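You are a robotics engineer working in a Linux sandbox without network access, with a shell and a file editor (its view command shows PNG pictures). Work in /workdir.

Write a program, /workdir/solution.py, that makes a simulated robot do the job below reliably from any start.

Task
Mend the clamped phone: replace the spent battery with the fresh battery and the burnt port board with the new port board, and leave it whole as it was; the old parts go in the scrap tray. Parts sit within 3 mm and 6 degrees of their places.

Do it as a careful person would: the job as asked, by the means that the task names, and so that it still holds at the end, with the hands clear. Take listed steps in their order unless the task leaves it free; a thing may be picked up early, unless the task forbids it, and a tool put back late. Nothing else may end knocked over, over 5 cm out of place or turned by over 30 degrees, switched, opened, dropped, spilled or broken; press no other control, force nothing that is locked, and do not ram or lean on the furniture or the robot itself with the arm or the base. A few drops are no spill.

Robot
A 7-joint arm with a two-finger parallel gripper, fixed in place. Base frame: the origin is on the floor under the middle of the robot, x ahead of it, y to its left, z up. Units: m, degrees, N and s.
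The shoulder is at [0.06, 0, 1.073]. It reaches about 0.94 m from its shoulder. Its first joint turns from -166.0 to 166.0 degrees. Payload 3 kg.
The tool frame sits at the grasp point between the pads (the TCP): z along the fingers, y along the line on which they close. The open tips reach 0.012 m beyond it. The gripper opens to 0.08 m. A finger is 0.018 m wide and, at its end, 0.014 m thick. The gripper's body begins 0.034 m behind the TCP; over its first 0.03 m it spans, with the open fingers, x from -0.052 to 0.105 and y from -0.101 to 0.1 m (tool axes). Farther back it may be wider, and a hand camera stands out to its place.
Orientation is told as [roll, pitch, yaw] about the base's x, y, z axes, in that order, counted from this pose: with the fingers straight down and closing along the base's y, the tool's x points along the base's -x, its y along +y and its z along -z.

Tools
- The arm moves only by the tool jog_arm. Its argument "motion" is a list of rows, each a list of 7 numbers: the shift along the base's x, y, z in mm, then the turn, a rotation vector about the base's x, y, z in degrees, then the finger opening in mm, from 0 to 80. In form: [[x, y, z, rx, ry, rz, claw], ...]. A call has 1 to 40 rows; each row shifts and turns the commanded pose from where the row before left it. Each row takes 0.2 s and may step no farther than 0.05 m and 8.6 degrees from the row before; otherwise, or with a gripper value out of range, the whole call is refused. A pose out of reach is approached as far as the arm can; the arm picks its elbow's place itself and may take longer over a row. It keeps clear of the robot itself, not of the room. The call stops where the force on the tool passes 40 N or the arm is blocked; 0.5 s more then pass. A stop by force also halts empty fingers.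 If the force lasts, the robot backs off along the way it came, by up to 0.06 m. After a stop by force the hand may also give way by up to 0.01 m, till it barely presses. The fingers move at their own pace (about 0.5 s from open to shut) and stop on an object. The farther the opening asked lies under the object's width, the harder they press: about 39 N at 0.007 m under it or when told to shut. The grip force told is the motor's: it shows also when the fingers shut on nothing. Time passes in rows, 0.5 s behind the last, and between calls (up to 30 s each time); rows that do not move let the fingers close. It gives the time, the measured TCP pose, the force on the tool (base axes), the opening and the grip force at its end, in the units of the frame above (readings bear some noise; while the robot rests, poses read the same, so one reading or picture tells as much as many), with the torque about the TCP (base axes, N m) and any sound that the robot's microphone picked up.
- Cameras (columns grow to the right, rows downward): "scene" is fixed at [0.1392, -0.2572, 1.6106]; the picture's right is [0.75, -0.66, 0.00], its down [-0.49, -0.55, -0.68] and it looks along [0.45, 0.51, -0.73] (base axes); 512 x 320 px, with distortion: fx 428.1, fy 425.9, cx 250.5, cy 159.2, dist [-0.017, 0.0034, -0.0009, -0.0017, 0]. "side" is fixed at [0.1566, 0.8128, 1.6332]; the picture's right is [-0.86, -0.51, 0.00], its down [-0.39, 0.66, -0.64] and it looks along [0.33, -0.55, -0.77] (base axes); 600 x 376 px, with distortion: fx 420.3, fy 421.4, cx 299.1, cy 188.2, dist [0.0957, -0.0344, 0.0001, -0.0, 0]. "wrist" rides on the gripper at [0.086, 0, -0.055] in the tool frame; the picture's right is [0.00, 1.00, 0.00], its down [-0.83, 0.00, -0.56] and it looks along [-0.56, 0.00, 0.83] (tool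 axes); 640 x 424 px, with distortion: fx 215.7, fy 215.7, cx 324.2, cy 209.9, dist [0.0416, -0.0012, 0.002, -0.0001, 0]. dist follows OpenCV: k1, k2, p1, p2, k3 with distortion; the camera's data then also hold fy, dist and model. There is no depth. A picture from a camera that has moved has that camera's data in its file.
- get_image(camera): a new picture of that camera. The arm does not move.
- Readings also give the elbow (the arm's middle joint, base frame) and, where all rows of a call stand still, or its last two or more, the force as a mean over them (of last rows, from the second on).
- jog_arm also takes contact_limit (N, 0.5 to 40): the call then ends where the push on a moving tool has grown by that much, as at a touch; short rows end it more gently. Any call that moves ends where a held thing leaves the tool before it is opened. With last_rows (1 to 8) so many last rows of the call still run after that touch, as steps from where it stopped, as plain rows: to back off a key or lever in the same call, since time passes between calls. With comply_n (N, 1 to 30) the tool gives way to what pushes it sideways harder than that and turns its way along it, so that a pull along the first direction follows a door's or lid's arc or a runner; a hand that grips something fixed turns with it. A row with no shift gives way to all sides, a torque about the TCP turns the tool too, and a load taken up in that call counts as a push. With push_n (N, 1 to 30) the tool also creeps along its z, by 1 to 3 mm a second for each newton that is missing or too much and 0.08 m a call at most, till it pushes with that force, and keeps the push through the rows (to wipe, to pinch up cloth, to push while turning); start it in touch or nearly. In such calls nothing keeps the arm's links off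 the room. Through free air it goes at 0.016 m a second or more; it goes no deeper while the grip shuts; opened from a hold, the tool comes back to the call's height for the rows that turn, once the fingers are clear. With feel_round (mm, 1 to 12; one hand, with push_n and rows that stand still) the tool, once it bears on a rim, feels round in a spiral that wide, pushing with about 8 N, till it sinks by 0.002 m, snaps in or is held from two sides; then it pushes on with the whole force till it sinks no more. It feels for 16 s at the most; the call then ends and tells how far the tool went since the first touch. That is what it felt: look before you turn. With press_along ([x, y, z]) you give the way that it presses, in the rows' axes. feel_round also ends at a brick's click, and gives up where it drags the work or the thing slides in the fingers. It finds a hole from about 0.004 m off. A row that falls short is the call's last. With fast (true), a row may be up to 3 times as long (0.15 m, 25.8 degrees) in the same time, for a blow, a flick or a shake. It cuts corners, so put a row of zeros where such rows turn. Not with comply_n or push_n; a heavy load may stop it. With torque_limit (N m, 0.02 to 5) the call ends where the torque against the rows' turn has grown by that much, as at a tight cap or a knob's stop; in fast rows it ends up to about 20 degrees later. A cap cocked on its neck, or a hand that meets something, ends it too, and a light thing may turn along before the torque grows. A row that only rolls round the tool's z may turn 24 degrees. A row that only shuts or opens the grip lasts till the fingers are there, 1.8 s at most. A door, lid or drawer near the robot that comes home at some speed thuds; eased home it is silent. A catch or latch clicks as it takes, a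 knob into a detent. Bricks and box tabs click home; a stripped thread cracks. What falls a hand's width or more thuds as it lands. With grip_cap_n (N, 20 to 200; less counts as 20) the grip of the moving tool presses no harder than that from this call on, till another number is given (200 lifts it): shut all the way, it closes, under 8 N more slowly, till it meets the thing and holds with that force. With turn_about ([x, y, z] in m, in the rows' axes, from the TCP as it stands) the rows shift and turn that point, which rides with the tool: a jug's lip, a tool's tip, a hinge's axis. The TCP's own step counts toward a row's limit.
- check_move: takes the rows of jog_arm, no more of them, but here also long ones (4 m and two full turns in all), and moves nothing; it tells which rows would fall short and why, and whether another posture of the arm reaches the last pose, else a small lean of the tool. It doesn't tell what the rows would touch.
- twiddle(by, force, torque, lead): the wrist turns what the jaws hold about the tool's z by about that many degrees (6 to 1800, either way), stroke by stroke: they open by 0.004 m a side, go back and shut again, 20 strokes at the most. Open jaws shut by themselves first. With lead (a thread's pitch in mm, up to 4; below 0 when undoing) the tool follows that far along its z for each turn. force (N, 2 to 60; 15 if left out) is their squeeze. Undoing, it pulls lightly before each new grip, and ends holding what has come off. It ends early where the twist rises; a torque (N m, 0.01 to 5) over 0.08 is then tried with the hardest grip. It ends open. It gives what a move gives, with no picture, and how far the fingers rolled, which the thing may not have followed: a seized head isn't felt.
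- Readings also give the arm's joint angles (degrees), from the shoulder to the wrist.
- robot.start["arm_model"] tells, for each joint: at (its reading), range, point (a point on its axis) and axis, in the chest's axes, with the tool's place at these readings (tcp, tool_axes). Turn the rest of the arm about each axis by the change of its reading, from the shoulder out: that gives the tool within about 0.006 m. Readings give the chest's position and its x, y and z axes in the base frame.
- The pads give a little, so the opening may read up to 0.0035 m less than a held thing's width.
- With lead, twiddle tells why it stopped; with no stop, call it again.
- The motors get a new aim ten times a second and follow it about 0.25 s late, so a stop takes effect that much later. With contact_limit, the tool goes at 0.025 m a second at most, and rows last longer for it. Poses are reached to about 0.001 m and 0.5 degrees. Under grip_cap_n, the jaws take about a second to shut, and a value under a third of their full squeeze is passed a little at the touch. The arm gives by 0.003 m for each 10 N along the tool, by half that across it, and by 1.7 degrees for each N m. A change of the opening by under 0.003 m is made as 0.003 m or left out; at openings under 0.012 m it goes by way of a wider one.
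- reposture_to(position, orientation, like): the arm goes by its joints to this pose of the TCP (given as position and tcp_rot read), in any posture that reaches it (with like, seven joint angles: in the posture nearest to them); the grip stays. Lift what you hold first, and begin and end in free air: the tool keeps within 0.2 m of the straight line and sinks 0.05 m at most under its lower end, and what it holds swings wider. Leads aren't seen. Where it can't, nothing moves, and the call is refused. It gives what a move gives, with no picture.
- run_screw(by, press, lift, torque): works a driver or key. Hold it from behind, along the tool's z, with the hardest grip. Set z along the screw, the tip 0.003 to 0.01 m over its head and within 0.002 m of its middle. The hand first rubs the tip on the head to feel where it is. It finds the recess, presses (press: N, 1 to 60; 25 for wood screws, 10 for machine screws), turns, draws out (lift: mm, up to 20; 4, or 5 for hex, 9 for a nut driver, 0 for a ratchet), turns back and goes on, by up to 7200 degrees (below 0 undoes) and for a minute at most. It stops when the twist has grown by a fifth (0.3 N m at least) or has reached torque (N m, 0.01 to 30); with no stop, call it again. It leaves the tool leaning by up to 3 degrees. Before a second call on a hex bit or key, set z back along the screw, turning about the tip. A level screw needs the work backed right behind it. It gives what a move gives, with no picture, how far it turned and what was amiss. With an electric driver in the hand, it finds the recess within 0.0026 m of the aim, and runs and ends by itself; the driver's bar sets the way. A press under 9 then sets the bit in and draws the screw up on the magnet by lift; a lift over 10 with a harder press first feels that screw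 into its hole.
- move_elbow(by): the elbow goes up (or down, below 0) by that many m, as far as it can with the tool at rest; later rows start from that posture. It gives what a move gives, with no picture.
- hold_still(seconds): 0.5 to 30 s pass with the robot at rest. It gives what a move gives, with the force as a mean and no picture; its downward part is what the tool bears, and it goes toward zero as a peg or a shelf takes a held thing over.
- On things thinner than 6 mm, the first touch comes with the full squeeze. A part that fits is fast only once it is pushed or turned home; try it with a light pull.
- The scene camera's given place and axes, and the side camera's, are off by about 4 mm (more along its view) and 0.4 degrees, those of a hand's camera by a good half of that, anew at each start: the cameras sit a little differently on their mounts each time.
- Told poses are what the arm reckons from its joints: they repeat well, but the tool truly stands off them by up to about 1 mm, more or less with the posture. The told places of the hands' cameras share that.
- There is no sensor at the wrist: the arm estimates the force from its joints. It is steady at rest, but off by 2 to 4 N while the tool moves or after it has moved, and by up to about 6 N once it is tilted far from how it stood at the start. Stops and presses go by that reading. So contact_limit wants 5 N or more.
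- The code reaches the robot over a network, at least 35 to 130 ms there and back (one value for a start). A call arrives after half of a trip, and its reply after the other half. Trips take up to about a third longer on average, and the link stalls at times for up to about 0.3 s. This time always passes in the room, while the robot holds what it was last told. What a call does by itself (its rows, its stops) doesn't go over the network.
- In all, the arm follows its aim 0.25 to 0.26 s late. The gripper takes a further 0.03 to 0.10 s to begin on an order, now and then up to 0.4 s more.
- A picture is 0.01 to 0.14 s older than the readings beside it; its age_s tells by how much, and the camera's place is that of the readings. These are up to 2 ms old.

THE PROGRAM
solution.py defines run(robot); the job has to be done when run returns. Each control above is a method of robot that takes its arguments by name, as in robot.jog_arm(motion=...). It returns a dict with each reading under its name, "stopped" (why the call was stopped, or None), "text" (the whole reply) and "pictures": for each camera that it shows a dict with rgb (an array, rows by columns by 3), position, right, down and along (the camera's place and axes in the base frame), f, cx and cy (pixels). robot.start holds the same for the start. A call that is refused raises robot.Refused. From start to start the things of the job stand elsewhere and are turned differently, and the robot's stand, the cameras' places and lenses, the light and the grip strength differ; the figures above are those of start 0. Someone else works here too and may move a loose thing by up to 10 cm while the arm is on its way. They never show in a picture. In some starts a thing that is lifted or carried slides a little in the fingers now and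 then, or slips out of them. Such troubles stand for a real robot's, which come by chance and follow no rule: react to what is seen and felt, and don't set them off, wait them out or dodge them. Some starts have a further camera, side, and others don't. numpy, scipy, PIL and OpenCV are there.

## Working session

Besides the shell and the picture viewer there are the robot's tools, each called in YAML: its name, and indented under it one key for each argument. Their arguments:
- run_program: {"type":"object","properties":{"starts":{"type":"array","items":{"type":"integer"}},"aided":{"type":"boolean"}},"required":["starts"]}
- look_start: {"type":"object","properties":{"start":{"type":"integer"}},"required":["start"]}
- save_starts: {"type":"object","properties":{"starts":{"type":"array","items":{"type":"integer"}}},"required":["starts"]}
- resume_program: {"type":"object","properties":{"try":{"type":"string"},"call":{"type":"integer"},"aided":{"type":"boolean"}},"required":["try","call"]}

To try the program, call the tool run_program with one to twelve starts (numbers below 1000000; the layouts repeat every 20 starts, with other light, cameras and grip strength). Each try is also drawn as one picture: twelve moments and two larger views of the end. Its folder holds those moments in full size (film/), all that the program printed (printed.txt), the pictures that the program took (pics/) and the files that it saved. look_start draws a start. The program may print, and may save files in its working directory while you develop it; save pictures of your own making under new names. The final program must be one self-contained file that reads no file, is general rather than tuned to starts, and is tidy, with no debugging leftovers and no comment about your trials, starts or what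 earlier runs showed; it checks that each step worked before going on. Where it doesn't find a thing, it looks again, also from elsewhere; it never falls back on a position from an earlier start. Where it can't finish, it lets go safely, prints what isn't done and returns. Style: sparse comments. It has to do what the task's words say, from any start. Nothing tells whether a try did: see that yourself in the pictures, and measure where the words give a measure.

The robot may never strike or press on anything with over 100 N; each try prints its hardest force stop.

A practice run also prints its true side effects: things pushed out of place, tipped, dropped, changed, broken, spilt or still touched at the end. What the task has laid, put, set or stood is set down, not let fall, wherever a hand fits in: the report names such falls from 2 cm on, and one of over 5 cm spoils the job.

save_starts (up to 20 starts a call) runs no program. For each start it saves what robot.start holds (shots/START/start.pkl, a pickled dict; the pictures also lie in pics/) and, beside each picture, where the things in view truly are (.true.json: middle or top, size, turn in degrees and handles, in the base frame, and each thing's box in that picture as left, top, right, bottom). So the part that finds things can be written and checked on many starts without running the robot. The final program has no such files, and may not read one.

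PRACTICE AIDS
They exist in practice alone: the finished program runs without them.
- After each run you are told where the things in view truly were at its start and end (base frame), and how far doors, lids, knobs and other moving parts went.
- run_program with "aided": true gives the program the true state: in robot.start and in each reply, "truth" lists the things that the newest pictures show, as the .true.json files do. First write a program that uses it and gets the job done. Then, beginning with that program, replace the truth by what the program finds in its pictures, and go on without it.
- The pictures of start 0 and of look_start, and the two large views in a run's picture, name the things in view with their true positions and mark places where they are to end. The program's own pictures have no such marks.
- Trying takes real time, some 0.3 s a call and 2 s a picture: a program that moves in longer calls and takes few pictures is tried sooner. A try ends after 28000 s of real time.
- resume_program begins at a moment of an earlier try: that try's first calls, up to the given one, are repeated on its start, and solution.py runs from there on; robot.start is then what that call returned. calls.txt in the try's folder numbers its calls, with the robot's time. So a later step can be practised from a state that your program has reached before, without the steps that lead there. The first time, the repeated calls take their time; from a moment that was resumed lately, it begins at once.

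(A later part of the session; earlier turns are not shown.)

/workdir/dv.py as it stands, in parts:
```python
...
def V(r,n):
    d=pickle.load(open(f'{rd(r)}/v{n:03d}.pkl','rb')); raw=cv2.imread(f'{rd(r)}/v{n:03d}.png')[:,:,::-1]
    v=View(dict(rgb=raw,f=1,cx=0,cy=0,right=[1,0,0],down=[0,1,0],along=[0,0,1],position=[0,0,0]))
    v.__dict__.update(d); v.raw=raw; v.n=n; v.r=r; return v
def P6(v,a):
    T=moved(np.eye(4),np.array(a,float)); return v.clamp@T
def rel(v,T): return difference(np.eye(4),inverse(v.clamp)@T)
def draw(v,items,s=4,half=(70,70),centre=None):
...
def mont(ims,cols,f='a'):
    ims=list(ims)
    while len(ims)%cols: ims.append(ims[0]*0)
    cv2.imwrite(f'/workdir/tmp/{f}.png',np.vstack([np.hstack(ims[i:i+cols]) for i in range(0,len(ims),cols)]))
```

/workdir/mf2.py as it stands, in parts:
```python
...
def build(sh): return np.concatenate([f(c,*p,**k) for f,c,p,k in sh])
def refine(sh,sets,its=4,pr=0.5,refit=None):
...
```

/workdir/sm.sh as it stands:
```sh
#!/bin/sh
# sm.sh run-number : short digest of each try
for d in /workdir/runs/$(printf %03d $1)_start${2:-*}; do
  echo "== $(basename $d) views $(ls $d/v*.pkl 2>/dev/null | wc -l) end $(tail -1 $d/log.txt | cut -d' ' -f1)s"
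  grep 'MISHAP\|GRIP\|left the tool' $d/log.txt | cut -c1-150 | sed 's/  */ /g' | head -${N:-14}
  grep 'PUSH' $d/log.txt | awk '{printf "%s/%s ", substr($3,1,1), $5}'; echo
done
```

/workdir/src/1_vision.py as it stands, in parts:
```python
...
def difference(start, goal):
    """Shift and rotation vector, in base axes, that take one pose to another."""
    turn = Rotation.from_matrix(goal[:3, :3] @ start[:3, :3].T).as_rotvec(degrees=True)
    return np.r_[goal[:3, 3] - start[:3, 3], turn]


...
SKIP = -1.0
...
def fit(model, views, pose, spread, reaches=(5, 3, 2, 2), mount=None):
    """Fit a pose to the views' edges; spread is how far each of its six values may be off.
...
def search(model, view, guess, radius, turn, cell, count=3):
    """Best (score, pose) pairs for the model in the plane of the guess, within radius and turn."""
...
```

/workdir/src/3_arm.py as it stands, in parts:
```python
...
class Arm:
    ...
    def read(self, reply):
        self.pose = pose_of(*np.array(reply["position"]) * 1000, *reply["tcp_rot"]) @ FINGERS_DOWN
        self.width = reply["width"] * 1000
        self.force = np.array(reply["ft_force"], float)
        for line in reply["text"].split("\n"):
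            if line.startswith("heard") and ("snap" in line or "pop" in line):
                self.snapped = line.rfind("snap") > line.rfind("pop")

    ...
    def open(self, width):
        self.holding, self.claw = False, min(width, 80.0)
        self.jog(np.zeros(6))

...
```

run_program:
  starts: [1,6,3]

```text
start 1: the program ran to its end; ended at 651 s after 622 calls; force stops 1, the hardest at 40 N; side effects: none; picture: runs/022_start1/film.png
truly, at the start (base frame, m): new port board middle [0.629, 0.319, 0.757], turned -71.0 degrees; fresh battery middle [0.708, 0.346, 0.757], turned -71.0 degrees; purple back cover middle [0.745, 0.15, 0.784], turned -90.0 degrees; scrap top [0.725, 0.502, 0.746], turned 0.0 degrees
truly, at the end (base frame, m): new port board middle [0.676, 0.15, 0.772], turned -91.0 degrees; fresh battery middle [0.739, 0.15, 0.772], turned -90.0 degrees; purple back cover middle [0.745, 0.15, 0.784], turned -90.0 degrees; spent battery middle [0.717, 0.521, 0.749], turned -89.0 degrees; burnt port board middle [0.692, 0.463, 0.749], turned 180.0 degrees; scrap top [0.725, 0.502, 0.746], turned 0.0 degrees; spares board middle [0.683, 0.338, 0.748], turned -71.0 degrees; phone leaflet middle [1.103, 0.23, 0.873], turned -93.0 degrees; scrap tray middle [0.725, 0.502, 0.752], turned 0.0 degrees
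The phone is mended.

start 6: the program ran to its end; ended at 579 s after 558 calls; force stops 0; side effects: none; picture: runs/022_start6/film.png
truly, at the start (base frame, m): new port board middle [0.734, 0.368, 0.757], turned -94.0 degrees; fresh battery middle [0.817, 0.363, 0.757], turned -94.0 degrees; purple back cover middle [0.745, 0.15, 0.784], turned -90.0 degrees; scrap top [0.725, 0.502, 0.746], turned 0.0 degrees
truly, at the end (base frame, m): new port board middle [0.676, 0.15, 0.772], turned -90.0 degrees; fresh battery middle [0.739, 0.15, 0.772], turned -89.0 degrees; purple back cover middle [0.745, 0.15, 0.784], turned -90.0 degrees; spent battery middle [0.717, 0.529, 0.749], turned -88.0 degrees; burnt port board middle [0.692, 0.464, 0.749], turned 180.0 degrees; scrap top [0.725, 0.502, 0.746], turned 0.0 degrees; spares board middle [0.791, 0.364, 0.748], turned -94.0 degrees; phone leaflet middle [1.081, 0.08, 0.873], turned -97.0 degrees; scrap tray middle [0.725, 0.502, 0.752], turned 0.0 degrees
the part slipped out of the fingers; trying again
The phone is mended.

start 3: the program ran to its end; ended at 594 s after 565 calls; force stops 1, the hardest at 40 N; side effects: none; picture: runs/022_start3/film.png
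truly, at the start (base frame, m): new port board middle [0.594, 0.405, 0.757], turned -69.0 degrees; fresh battery middle [0.672, 0.435, 0.757], turned -69.0 degrees; purple back cover middle [0.645, 0.25, 0.784], turned -90.0 degrees; scrap top [0.625, 0.602, 0.746], turned 0.0 degrees; small module board middle [0.54, -0.385, 0.748], turned -90.0 degrees
truly, at the end (base frame, m): new port board middle [0.576, 0.25, 0.772], turned -90.0 degrees; fresh battery middle [0.639, 0.25, 0.772], turned -90.0 degrees; purple back cover middle [0.645, 0.25, 0.784], turned -90.0 degrees; spent battery middle [0.617, 0.623, 0.749], turned -90.0 degrees; burnt port board middle [0.592, 0.563, 0.749], turned -180.0 degrees; scrap top [0.625, 0.602, 0.746], turned 0.0 degrees; spares board middle [0.647, 0.425, 0.748], turned -69.0 degrees; phone leaflet middle [0.948, 0.337, 0.873], turned -94.0 degrees; scrap tray middle [0.625, 0.602, 0.752], turned 0.0 degrees
the fingers don't get round the flex; trying again
the fingers don't get round the flex; trying again
The phone is mended.
```

```bash
cd /workdir && ./sm.sh 22 && for s in 1 3; do grep -n 'stopped' runs/022_start$s/log.txt | grep -v 'changed by as much' | cut -c1-200; done; grep -v ' fit ' runs/022_start1/log.txt | grep 'LOC\|IN \|OUT' | cut -c1-100 | head -80
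```

```text
== 022_start1 views 202 end 648s
211 GRIP spent battery Grip(x=0, y=0, z=13.7, turn=0, width=56, opening=63, slack=28) [-29.76 0. 14.84 0. -8. 0. ]
256 GRIP burnt port board Grip(x=0, y=22, z=13.7, turn=90, width=13, opening=19, slack=0) [ 0. 21.14 14.3 3.14 -3.14 89.96]
F/20.4 T/9.1 T/9.1 F/5.3 F/33.4 F/32.8 F/4.7 T/6.3 T/12.9 T/6.4 T/15.6 
== 022_start3 views 203 end 591s
177 MISHAP the fingers don't get round the flex [ 41.58 -11.56 44.66 0.2 0.3 0.06]
198 MISHAP the fingers don't get round the flex [ 42.08 -11.66 44.66 0.1 0. 0.16]
213 GRIP flex Grip(x=-54, y=0, z=12.2, turn=0, width=14, opening=19, slack=0) [-54. -0. 12.2 -0. -0. -0. ]
253 GRIP spent battery Grip(x=0, y=0, z=13.7, turn=0, width=56, opening=63, slack=28) [-29.76 0. 14.84 0. -8. -0. ]
297 GRIP burnt port board Grip(x=0, y=22, z=13.7, turn=90, width=13, opening=19, slack=0) [ 0. 21.58 14.01 1.57 -1.57 89.99]
T/5.3 T/15.1 F/7.2 T/0.7 F/32.5 T/9.7 T/15.2 
== 022_start6 views 199 end 575s
204 GRIP spent battery Grip(x=0, y=0, z=13.7, turn=0, width=56, opening=63, slack=28) [-29.76 0. 14.84 -0. -8. 0. ]
248 GRIP burnt port board Grip(x=0, y=22, z=13.7, turn=90, width=13, opening=19, slack=0) [-0. 21.14 14.3 3.14 -3.14 89.96]
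324 GRIP fresh battery Grip(x=0, y=0, z=13.7, turn=0, width=56, opening=63, slack=28) [-29.76 -0. 14.84 0. -8. 0. ]
332 GRIP fresh battery Grip(x=0, y=0, z=13.7, turn=0, width=56, opening=63, slack=28) [-29.76 -0. 14.84 0. -8. 0. ]
377 jog [-11.58 1.38 45.85 -0.3 -0. 0.23] F [ 1.2 -1. 0.9] w 0.0 stopped in row 3: the held thing left the tool; the commanded pose
377 MISHAP the part slipped out of the fingers [-11.58 1.38 45.85 -0.3 -0. 0.23]
T/8.1 T/15.3 F/4.8 T/6.8 T/11.3 T/8.6 T/15.0 
510:462       jog [-62.68 -10.59  47.59   0.5   -0.4   -0.81] F [-1.9  2.3  7.2] w 0.3  stopped in row 1: the force on the tool passed its limit at 40 N (the 
272:260       jog [-41.52  -0.2   42.96   0.    -7.9    0.06] F [-1.8  0.7 -0.2] w 54.9 heard: pop stopped in row 1: the force on the tool passed its limit at 40 N (the 
37   LOC new port board [-115.66  169.62   10.94    0.     -0.     19.08]
48   LOC fresh battery [-41.37 195.36  11.54  -0.     0.    19.11]
57   LOC scrap tray [-19.56 351.91  -0.87  -0.    -0.01   0.  ]
70   LOC back cover [-0.09  0.04 27.94 -0.01  0.01 -0.01]
99   LOC back cover [   0.5  -294.92   -0.47   -0.      0.     -0.  ]
99 OUT back cover
107   LOC loudspeaker [-67.21   0.03  26.6    0.38  -5.91   0.25]
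132   LOC loudspeaker [ -55.01 -203.79   -0.5     1.11   -3.41   -0.19]
132 OUT loudspeaker
139   LOC shield [54.6   0.08 29.38 -0.   -0.    0.05]
165   LOC shield [  43.87 -204.54    0.3    -0.     -0.     -0.03]
165 OUT shield
172   LOC flex [-11.82 -11.98  28.93  -0.    -0.    -0.06]
197   LOC flex [   2.02 -134.31    0.12   -0.     -0.     -0.03]
197 OUT flex
204   LOC scrap tray [-19.75 352.11  -0.5   -0.01  -0.02   0.04]
211   LOC spent battery [-11.19  -0.01  27.     0.    -0.    -0.03]
238   LOC spent battery [-32.68 362.27   3.91   0.     0.01  -0.  ]
244   LOC scrap tray [-19.67 352.27  -0.33  -0.    -0.01   0.06]
244 OUT spent battery
249   LOC scrap tray [-19.7  352.18  -0.38  -0.01  -0.02   0.05]
256   LOC burnt port board [-69.23   0.07  26.41   0.    -0.     0.93]
283   LOC burnt port board [-53.36 313.61   3.87  -0.     0.   -90.15]
288   LOC scrap tray [-19.5  351.98  -0.39  -0.01  -0.02   0.02]
288 OUT burnt port board
296   LOC new port board [-115.63  169.62   11.22   -0.     -0.     19.05]
330   LOC new port board [-69.53  -0.02  27.67  -0.     0.    -2.36]
347   LOC new port board [-69.18  -0.09  26.64  -0.     0.    -0.81]
347 IN new port board
355   LOC fresh battery [-41.35 195.32  11.93   0.    -0.    19.27]
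388   LOC fresh battery [-10.81   0.28  26.64  -0.    -0.01  -0.06]
388 IN fresh battery
394   LOC flex [   1.84 -134.26    0.17   -0.      0.     -0.2 ]
424   LOC flex [-12.32 -11.96  30.06   0.     0.01  -0.97]
470   LOC flex [-12.2  -12.07  29.99   0.     0.01  -8.78]
476   LOC flex [-12.19 -12.07  29.98   0.     0.01  -8.76]
504   LOC flex [-11.89 -12.37  30.15  -0.    -0.    -0.92]
522   LOC flex [-11.82 -12.02  28.84  -0.    -0.    -0.51]
522 IN flex
528   LOC shield [  43.94 -204.86    0.62   -0.     -0.      0.1 ]
561   LOC shield [54.54  0.08 29.46 -0.   -0.    0.01]
561 IN shield
567   LOC loudspeaker [ -55.23 -203.73   -0.49    0.     -0.     -0.6 ]
602   LOC loudspeaker [-68.24  -0.    26.6    0.    -0.    -0.21]
602 IN loudspeaker
610   LOC back cover [   0.56 -294.77   -0.12   -0.01    0.     -0.01]
648   LOC back cover [-0.02  0.07 27.9  -0.01  0.01  0.15]
648 IN back cover
```

```bash
cd /workdir && grep -v ' fit ' runs/022_start1/log.txt | awk '$1>=405 && $1<=523' | cut -c1-130 | sed 's/  */ /g'
```

```text
408 HAND flex [ -9.8 -13.03 40.35 0.09 -0.88 -0.09] change [ 1.57 -0.46 -2.73 -0.01 -0.94 0.16]
409 HAND flex [-11.58 -12.71 36.5 0.2 -0.2 -0.08] change [ 0.33 0.51 0.68 -0. -0.31 0.01]
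411 HAND flex [-11.94 -12.9 31.34 -0.25 -0.2 -0.16] change [-0.56 -0.37 -0.96 -0.35 -0.01 -0.08]
412 push from [ 44.02 -12.53 43.79 0. 0.3 -0.32]
413 jog [ 44.42 -12.23 43.79 0. 0.3 -0.32] F [-1.5 -0.6 6.1] w 12.9 
414 jog [ 44.42 -12.23 43.69 0. 0.2 -0.32] F [-2.2 0.2 7.9] w 12.9 
414 jog [ 44.42 -12.23 43.69 0. 0.2 -0.32] F [-3.3 0. 9.8] w 12.9 
415 jog [ 44.22 -12.33 43.79 0. 0.4 -0.32] F [-0.3 0.8 2.7] w 12.9 
415 PUSH False peak 5.3 sank 0.0
424 LOC flex [-12.32 -11.96 30.06 0. 0.01 -0.97]
424 OFF flex [1.03 1.07]
426 shut [ 38.02 -13.94 83.89 -0.02 0.1 21.98] 0.0
430 push from [ 40.42 -12.34 48.59 0.1 -0. -1.02]
430 jog [ 40.22 -12.34 47.39 0.1 -0. -1.02] F [ 0.4 -0.2 2.5] w 0.0 
431 jog [ 40.22 -12.54 46.49 0.1 -0. -1.02] F [0.5 0. 2.3] w 0.0 
432 jog [ 40.32 -12.44 46.09 0.1 -0. -1.02] F [0.2 0.1 3.2] w 0.0 
433 jog [ 40.22 -13.24 45.79 0.1 -0. -0.92] F [0.6 1. 4.4] w 0.0 
434 jog [ 40.22 -13.34 45.69 0.1 -0. -1.02] F [-0.7 0.5 6.5] w 0.0 
434 jog [ 40.22 -13.34 45.69 0.1 -0. -1.02] F [-2.1 0.3 9.6] w 0.0 
435 jog [ 40.22 -13.34 45.69 0.1 -0.1 -1.02] F [-0.8 -0.5 11.1] w 0.0 
436 jog [ 40.22 -13.34 45.59 0.1 -0.1 -1.02] F [-1.8 -0.7 12.9] w 0.0 
437 jog [ 40.22 -13.34 45.59 0.1 -0.1 -1.02] F [-3.6 -0.9 16.5] w 0.0 
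438 jog [ 40.22 -13.34 45.49 0.1 -0.1 -1.02] F [-4.5 -1.2 18.3] w 0.0 
438 jog [ 40.32 -13.34 45.49 0.1 -0.1 -1.02] F [-6.3 -1.5 21.7] w 0.0 
439 jog [ 40.32 -13.24 45.49 0.1 -0.2 -1.02] F [-4.9 -2.2 22.8] w 0.0 
440 jog [ 40.22 -13.34 45.49 0.1 -0.3 -1.02] F [-5.1 -1. 25.6] w 0.0 
441 jog [ 40.32 -13.34 45.49 0.2 -0.3 -1.02] F [-6.1 -1.2 27.6] w 0.0 
442 jog [ 40.32 -13.24 45.39 0.2 -0.3 -1.02] F [-8. -1.5 31. ] w 0.0 
442 jog [ 40.32 -13.24 45.39 0.2 -0.3 -1.02] F [-9. -1.8 33. ] w 0.0 
443 jog [ 40.32 -13.24 45.39 0.2 -0.4 -1.02] F [-8. -2.6 35.6] w 0.0 
444 jog [ 40.02 -13.34 45.89 0.1 -0.2 -1.02] F [-0.1 1. 3.6] w 0.0 
444 PUSH False peak 33.4 sank 2.7
450 push from [-63.88 -10.79 49.19 0.2 -0.3 -1.02]
450 jog [-63.98 -10.89 48.19 0.2 -0.3 -1.02] F [ 0.1 -0.1 0.9] w 0.0 
451 jog [-63.88 -10.89 47.69 0.2 -0.3 -1.02] F [0.2 0. 2.1] w 0.0 
452 jog [-64.08 -10.99 47.39 0.2 -0.3 -1.02] F [-1.2 -0.3 5.1] w 0.0 
453 jog [-63.98 -10.99 47.29 0.1 0.1 -1.02] F [-0.2 -1.4 7.3] w 0.0 
454 jog [-63.98 -11.09 47.19 0. 0.1 -1.02] F [-0.3 -1.5 8.8] w 0.0 
455 jog [-63.98 -11.19 46.89 0.1 -0. -1.02] F [-2.4 -2. 12.6] w 0.0 
455 jog [-63.98 -11.19 46.89 0.1 -0. -1.02] F [-3.4 -2. 14.9] w 0.0 
456 jog [-63.68 -11.09 46.69 0.1 -0. -1.02] F [-4.2 -2.2 17.1] w 0.0 
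457 jog [-63.68 -11.09 46.69 0.1 -0.1 -1.02] F [-4. -3.3 20.5] w 0.0 
458 jog [-63.68 -11.19 46.69 0.2 -0.2 -1.02] F [-3.4 -1.9 21.8] w 0.0 
459 jog [-63.68 -11.19 46.59 0.2 -0.2 -0.92] F [-5.3 -2.2 25.7] w 0.0 
459 jog [-63.58 -11.19 46.59 0.3 -0.3 -0.92] F [-6.4 -2.5 28. ] w 0.0 
460 jog [-63.58 -11.19 46.49 0.3 -0.4 -0.92] F [-5.9 -3.6 31.2] w 0.0 
461 jog [-63.58 -11.19 46.49 0.3 -0.4 -0.92] F [-7. -3.7 33.5] w 0.0 
462 jog [-62.68 -10.59 47.59 0.5 -0.4 -0.81] F [-1.9 2.3 7.2] w 0.3 stopped in row 1: the force on the tool passed
463 jog [-62.68 -10.49 47.59 0.4 -0.5 -0.91] F [0.3 1.4 5.5] w 0.0 
463 PUSH False peak 32.8 sank 1.6
470 LOC flex [-12.2 -12.07 29.99 0. 0.01 -8.78]
470 OFF flex [9.08 1. ]
476 LOC flex [-12.19 -12.07 29.98 0. 0.01 -8.76]
483 shut [ 41.73 -20.84 43.69 0.18 -0.31 -8.72] 12.9
485 HAND flex [-12.64 -11.92 38.07 0.15 0.7 -9.03] change [ 0.14 -0.37 0.21 -0.01 0.8 -0.28]
485 PICKED flex
487 HAND flex [-11.97 -12.78 42.74 0.09 -0.43 -0.19] change [-0.03 -0.18 0.32 -0.01 -0.14 -0.06]
489 HAND flex [-13.09 -12.08 35.88 -0.42 -0.25 -0.23] change [-0.95 -0.18 -0.23 -0.41 -0.52 0.06]
490 HAND flex [-11.65 -11.79 31.97 -0. -0. -0.2 ] change [ 0.49 -0.14 0.09 -0.18 0.04 0.03]
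491 push from [ 43.42 -12.33 45.29 0.6 -0.3 0.09]
492 jog [ 43.32 -12.54 44.49 0.6 -0.3 0.09] F [-1.2 0.3 0.8] w 12.9 
493 jog [ 43.52 -12.63 43.69 0.6 -0.3 0.09] F [-1.1 0.3 1.6] w 12.9 
494 jog [ 43.52 -12.63 43.69 0.6 -0.4 0.09] F [-1.1 0.2 2.8] w 12.9 
495 jog [ 43.52 -12.63 43.69 0.6 -0.4 0.09] F [-2. 0. 4.9] w 12.9 
495 jog [ 43.32 -12.64 43.69 0.6 -0.3 0.09] F [-0.9 0.4 1.2] w 12.9 
495 PUSH False peak 4.7 sank 1.6
504 LOC flex [-11.89 -12.37 30.15 -0. -0. -0.92]
504 OFF flex [1.31 1.16]
506 shut [ 37.32 -13.84 84.09 -0.1 -0.02 21.98] 0.0
509 push from [ 40.22 -12.74 48.89 -0. -0.1 -0.72]
510 jog [ 40.02 -12.94 47.59 -0. -0.1 -0.72] F [0.3 0.6 1.3] w 0.0 
511 jog [ 40.12 -12.94 46.69 -0. -0.1 -0.72] F [-0.2 0.7 1.6] w 0.0 
512 jog [ 39.92 -12.84 45.99 -0. -0.1 -0.72] F [-0.4 0.6 1.4] w 0.0 
513 jog [ 39.92 -12.84 45.89 -0. -0.1 -0.72] F [-0.8 0.6 3.5] w 0.0 
514 jog [ 39.92 -12.84 45.89 -0. -0.1 -0.72] F [-1.4 0.4 5.5] w 0.0 
514 jog [ 40.02 -12.54 45.49 -0. -0.1 -0.72] F [-2.4 0.7 7.5] w 0.0 heard: snap 
515 jog [ 40.02 -12.54 45.59 -0. -0.1 -0.72] F [-0.2 1.1 2.4] w 0.0 
515 PUSH True peak 6.3 sank 3.3
522 LOC flex [-11.82 -12.02 28.84 -0. -0. -0.51]
522 OFF flex [ 0.55 -0.15]
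522 IN flex
```

```bash
cd /workdir && grep -v ' fit ' runs/022_start3/log.txt | awk '($1>=165 && $1<=225) || ($1>=253 && $1<=264) || ($1>=425 && $1<=510)' | cut -c1-150 | sed 's/  */ /g'
```

```text
166 SPOT flex [ 0. -135. 0. 0. 0. 0.]
171 LOC flex [-11.79 -12.1 28.92 0. -0. -0.04]
177 jog [ 41.58 -11.56 44.66 0.2 0.3 0.06] F [-1.1 0.6 0.3] w 17.1 stopped in row 7: the force on the tool changed by as much as was
177 MISHAP the fingers don't get round the flex [ 41.58 -11.56 44.66 0.2 0.3 0.06]
185 LOC flex [-11.78 -12.09 28.93 -0. -0. -0.02]
187 SPOT flex [ 0. -135. 0. 0. 0. 0.]
192 LOC flex [-11.78 -12.11 28.94 -0. -0. -0.01]
198 jog [ 42.08 -11.66 44.66 0.1 0. 0.16] F [-1.4 -1.6 -0.6] w 17.1 stopped in row 7: the force on the tool changed by as much as was
198 MISHAP the fingers don't get round the flex [ 42.08 -11.66 44.66 0.1 0. 0.16]
206 LOC flex [-11.81 -12.09 28.95 -0. -0. -0.04]
207 SPOT flex [ 0. -135. 0. 0. 0. 0.]
213 LOC flex [-11.79 -12.09 28.93 -0. -0. -0.03]
213 GRIP flex Grip(x=-54, y=0, z=12.2, turn=0, width=14, opening=19, slack=0) [-54. -0. 12.2 -0. -0. -0. ]
219 jog [-65.52 -12.28 43.06 0.1 0.1 -0.14] F [-1.2 -0.4 0.9] w 18.8 stopped in row 7: the force on the tool changed by as much as was
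221 jog [-65.42 -12.28 43.06 0.1 0.1 -0.14] F [-0.8 -0.2 0. ] w 12.9 heard: pop 
221 shut [-65.42 -12.28 43.06 0.1 0.1 -0.14] 12.9
222 HAND flex [-12.39 -12.06 38.76 0.25 -0.42 -0.12] change [-0.44 -0.14 0.72 0.25 -0.41 -0.07]
222 PICKED flex
225 HAND flex [ -10.57 -134.88 44.29 -0.26 -1.83 0.04] change [-10.19 -0.06 1.5 -0.42 -1.81 -0.04]
253 LOC spent battery [-11.07 -0.07 26.87 0. -0.01 -0.02]
253 GRIP spent battery Grip(x=0, y=0, z=13.7, turn=0, width=56, opening=63, slack=28) [-29.76 0. 14.84 0. -8. -0. ]
260 jog [-41.52 -0.2 42.96 0. -7.9 0.06] F [-1.8 0.7 -0.2] w 54.9 heard: pop stopped in row 1: the force on the tool passed its limi
260 shut [-41.52 -0.2 42.96 0. -7.9 0.06] 54.9
262 HAND spent battery [-12.45 -0.3 36.56 -0.22 -0.72 -0.49] change [-0.29 0.02 0.76 -0.23 -0.8 -0.41]
262 PICKED spent battery
426 HAND flex [-10.27 -12.46 41.54 0.11 -0.43 -0.05] change [ 1.43 -0.21 -1.85 0.01 -0.63 0.02]
427 HAND flex [-11.68 -11.49 35.56 0. 0.15 -0.03] change [ 0.39 0.09 -0.15 -0.01 0.08 -0.07]
428 HAND flex [-12.46 -12.16 32.12 -0.14 0.18 -0.02] change [ 0.22 -0.07 -0.04 -0.14 0.03 0. ]
429 push from [ 41.38 -12.16 44.66 0. 0. 0.36]
430 jog [ 41.28 -12.36 43.56 0. 0. 0.36] F [ 0.7 0.6 -2.1] w 12.9 
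431 jog [ 41.48 -12.16 42.66 0. 0. 0.36] F [ 0.4 0.5 -1.8] w 12.9 
432 jog [ 41.58 -12.06 42.66 -0.1 -0.1 0.36] F [-0.2 0.4 0. ] w 12.9 
433 jog [ 41.48 -12.06 42.66 -0.1 -0.1 0.36] F [-1.2 -0.1 2.2] w 13.2 
433 HAND flex [-12.16 -12.11 30.35 -0.24 0.12 -0.03] change [-0.02 -0.13 0.02 -0. 0.04 0.09]
433 OFF flex [0.16 1.5 ]
434 jog [ 41.48 -12.06 42.56 -0.1 -0.2 0.36] F [-3.1 -0.7 5.5] w 13.2 
434 jog [ 41.48 -12.06 42.66 0. 0. 0.46] F [ 0.3 0.7 -1.7] w 12.9 
434 PUSH False peak 7.2 sank 2.0
443 LOC flex [-11.56 -12.36 30.1 0. -0. -0.34]
443 OFF flex [0.71 1.1 ]
445 shut [ 37.27 -13.76 84.56 -0.18 -0.14 22.16] 0.0
449 push from [ 40.48 -12.66 48.76 -0.1 -0.1 -0.34]
449 jog [ 40.48 -12.76 47.86 -0.1 -0.1 -0.34] F [-0.6 0.9 -0.4] w 0.0 
450 jog [ 40.28 -12.76 46.86 -0.1 -0.1 -0.34] F [-1. 0.6 -0.2] w 0.0 
451 jog [ 40.57 -13.06 45.76 -0.1 -0.1 -0.34] F [-1.3 -0.5 -0.1] w 0.0 
452 jog [ 40.68 -12.66 44.76 -0.1 -0.1 -0.34] F [-1.1 -0.6 0.5] w 0.0 heard: snap 
453 jog [ 40.68 -12.66 44.76 -0.1 -0.1 -0.34] F [-1.2 -0.7 0.7] w 0.0 
453 PUSH True peak 0.7 sank 4.0
460 LOC flex [-11.81 -12.1 28.95 -0. -0. -0.45]
460 OFF flex [ 0.56 -0.04]
460 IN flex
465 LOC shield [ 44.66 -204.09 -1.19 0. 0. 0.03]
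474 shut [ 44.73 -203.77 11.96 0. 0. 0.06] 55.2
476 HAND shield [ 44.8 -203.36 8.19 0.07 0.14 0.09] change [ 0.15 0.32 0.13 -0.03 0.14 0.12]
476 PICKED shield
479 HAND shield [54.72 0.36 42.76 0.14 -0.11 -0.03] change [-0.1 0.42 0.06 0.07 0.05 -0.01]
480 HAND shield [54.77 0.16 35.81 0.2 -0.17 0.06] change [-0.06 -0.22 -0.24 -0.04 -0.05 0.08]
482 HAND shield [54.58 0.22 31.82 0.18 -0.17 0.07] change [-0.08 -0.04 0.21 -0.02 0. 0.01]
483 push from [54.98 -0.17 43.86 0.2 -0.3 -0.04]
483 jog [54.78 -0.37 42.86 0.2 -0.3 -0.04] F [-0.1 0.3 -0.8] w 55.2 
484 jog [54.88 -0.27 42.46 0.2 -0.3 -0.04] F [-0.2 0.3 0.2] w 55.2 
485 jog [54.88 -0.27 42.36 0.2 -0.3 -0.04] F [-0.6 0.4 1.6] w 55.2 
486 jog [55.08 0.03 42.16 0.2 -0.3 -0.04] F [-0.7 0.2 3.4] w 55.2 
486 HAND shield [55.02 0.39 30.12 0.18 -0.13 0.03] change [ 0.34 -0.03 -0. -0.01 0.03 -0.04]
486 OFF shield [0.4 1.25]
487 jog [55.48 0.03 42.06 0.2 -0.3 -0.04] F [-2.3 -0.7 6.9] w 55.2 
488 jog [55.28 -0.47 41.06 0.1 0. 0.06] F [0. 1.7 4.8] w 55.2 
488 jog [55.58 -0.47 41.06 0. 0. -0.04] F [-2.8 0.6 9.9] w 55.2 
489 jog [55.58 -0.47 41.06 0. 0. -0.04] F [-4. 0.2 12.2] w 55.2 
490 jog [55.58 -0.47 41.06 0. 0. -0.04] F [-5.7 -0.4 15.6] w 55.2 
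491 jog [55.58 -0.47 41.06 0. 0. -0.04] F [-6.6 -0.9 17.8] w 55.2 
492 jog [55.58 -0.47 41.06 0. 0. -0.04] F [-8. -1.4 21. ] w 55.2 
492 jog [55.58 -0.47 41.06 -0. -0.1 -0.04] F [-6.2 -0.4 22.4] w 55.2 
493 jog [55.58 -0.47 41.06 -0. -0.1 -0.04] F [-7.8 -1. 25.9] w 55.2 
494 jog [55.58 -0.47 41.06 -0. -0.1 -0.04] F [-8.9 -1.7 28.2] w 55.2 
495 jog [55.58 -0.47 41.06 -0. -0.1 -0.04] F [-10.7 -2.2 31.7] w 55.2 
496 jog [55.58 -0.37 41.06 0. 0. -0.04] F [-1.2 1.4 1.7] w 55.2 
496 PUSH False peak 32.5 sank 2.8
497 jog [55.58 -0.47 41.06 0. 0. -0.04] F [-0.4 1.5 -0.6] w 63.0 heard: snap 
504 LOC shield [55.33 -0.06 28.91 -0. -0. -0.01]
504 OFF shield [ 0.34 -0.09]
504 IN shield
510 LOC loudspeaker [ -56.93 -204.92 -0.48 0. 0. 0.14]
```

```bash
cd /workdir && cat > locs.py <<'E'
from mf2 import *
import re
def locs(run,name):
    out=[]
    for d in sorted(glob.glob(f'/workdir/runs/{run:03d}_start*')):
        r=f"{run}:{d.split('start')[-1]}"; L=open(d+'/log.txt').read().split('\n')
        for i,l in enumerate(L):
            if f'LOC {name} [' in l:
                ns=eval(re.search(r'\[[\d, ]+\]',L[i-1]).group(0)); p=[float(x) for x in l.split('[')[1].strip('] ').split()]
                out.append((r,ns,p,float(L[i-2].split()[-1]),float(L[i-1].split()[-1])))
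    return out
E
python - <<'E'
from locs import *
S=locs(22,'loudspeaker')
for s in S: print(s)
sets=[]
for r,ns,p,*_ in S:
    vs=[V(r,n) for n in ns]
    if p[2]>20: sets.append([vs,P6(vs[0],[-68,0,27,0,0,0]),[.3,.3,.05,.01,.01,1]])
    else: sets.append([vs,P6(vs[0],[p[0]-.4*(p[4]<-1),p[1],0,0,0,p[5]]),[1,1,.3,.01,.01,1]])
sh=[(box,'light',[-5.6,5.6,3.9,20.3,6.75],{}),(box,'light',[-3.2,3.2,-19.1,-8.7,6.75],{}),(box,'black',[-8.05,8.05,-28,28,6.6],dict(wall=SKIP,corner=3))]
sh=refine(sh,sets,5,pr=0.3)
for S_ in sets: q=fit(build(sh),S_[0],S_[1],(3,3,5,3,3,5)); print(rel(S_[0][0],S_[1]),difference(S_[1],q[0]),round(q[1],2))
mont([draw(v,[(build(sh),S_[1])],4,(55,28)) for S_ in (sets[0],sets[1],sets[4],sets[7]) for v in S_[0]],3)
E
```

```text
('22:1', [36, 37, 38], [-67.21, 0.03, 26.6, 0.38, -5.91, 0.25], 0.8, 0.75)
('22:1', [43, 44, 45], [-55.01, -203.79, -0.5, 1.11, -3.41, -0.19], 0.97, 0.9)
('22:1', [174, 175, 176], [-55.23, -203.73, -0.49, 0.0, -0.0, -0.6], 0.94, 0.92)
('22:1', [187, 188, 189], [-68.24, -0.0, 26.6, 0.0, -0.0, -0.21], 0.83, 0.83)
('22:3', [36, 37, 38], [-68.05, -0.11, 26.68, 0.0, 0.0, -0.06], 0.93, 0.93)
('22:3', [43, 44, 45], [-57.04, -204.79, -0.27, 0.0, 0.0, 0.03], 1.0, 1.0)
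('22:3', [174, 175, 176], [-56.93, -204.92, -0.48, 0.0, 0.0, 0.14], 1.0, 1.0)
('22:3', [186, 187, 188], [-68.08, -0.09, 26.69, 0.0, 0.0, -0.54], 0.94, 0.94)
('22:6', [36, 37, 38], [-68.08, -0.11, 26.65, 0.0, -0.0, -0.28], 0.85, 0.89)
('22:6', [43, 44, 45], [-56.08, -205.34, -0.44, 0.0, -0.0, 0.09], 0.99, 1.0)
('22:6', [171, 172, 173], [-56.2, -205.5, -0.58, 0.0, -0.0, 0.02], 1.0, 1.0)
('22:6', [184, 185, 186], [-68.11, -0.08, 26.65, 0.0, -0.0, 0.39], 0.89, 0.9)
   box light [-5.7   5.97  3.8  20.34  6.69] {} n 1080 / 1080 mad 0.18
   box light [ -3.17   3.63 -19.25  -8.58   6.64] {} n 576 / 576 mad 0.18
   box black [ -8.04   8.19 -27.95  28.03   6.16] {'wall': -1.0, 'corner': 3} n 825 / 936 mad 0.13
[-68.25   0.01  26.93   0.    -0.    -0.14] [ 0.17 -0.   -0.05 -0.07 -1.39 -0.08] 0.88
[ -55.58 -203.83   -0.07    0.     -0.     -0.53] [ 0.23  0.01  0.    0.31 -2.34  0.05] 1.0
[ -55.38 -203.77   -0.1     0.     -0.     -0.65] [ 0.22 -0.01 -0.01  0.18 -2.51  0.02] 0.99
[-68.35   0.01  27.    -0.    -0.    -0.27] [ 0.12 -0.    0.01 -0.18 -1.24 -0.11] 0.9
[-68.27  -0.12  26.94  -0.     0.    -0.01] [-0.15  0.   -0.   -0.14  1.52 -0.07] 0.93
[ -57.2  -204.79   -0.04    0.      0.     -0.06] [-0.12  0.01  0.05  0.13  0.99  0.11] 1.0
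[ -57.11 -204.91   -0.24    0.      0.      0.03] [-0.09  0.    0.03  0.01  0.88  0.07] 1.0
[-68.3   -0.1   26.95  -0.     0.    -0.5 ] [-0.16  0.    0.03 -0.14  1.49 -0.02] 0.94
[-68.31  -0.13  26.96   0.    -0.    -0.36] [-0.    0.    0.    0.07  0.05  0.04] 0.9
[ -56.23 -205.35   -0.14    0.     -0.     -0.02] [ 0.09  0.01 -0.01  0.27 -0.85  0.09] 1.0
[ -56.29 -205.46   -0.41    0.     -0.      0.02] [ 0.04  0.01 -0.01  0.53 -0.34  0.3 ] 1.0
[-68.34  -0.09  26.95   0.    -0.     0.35] [-0.02  0.    0.    0.01  0.19  0.03] 0.9
```

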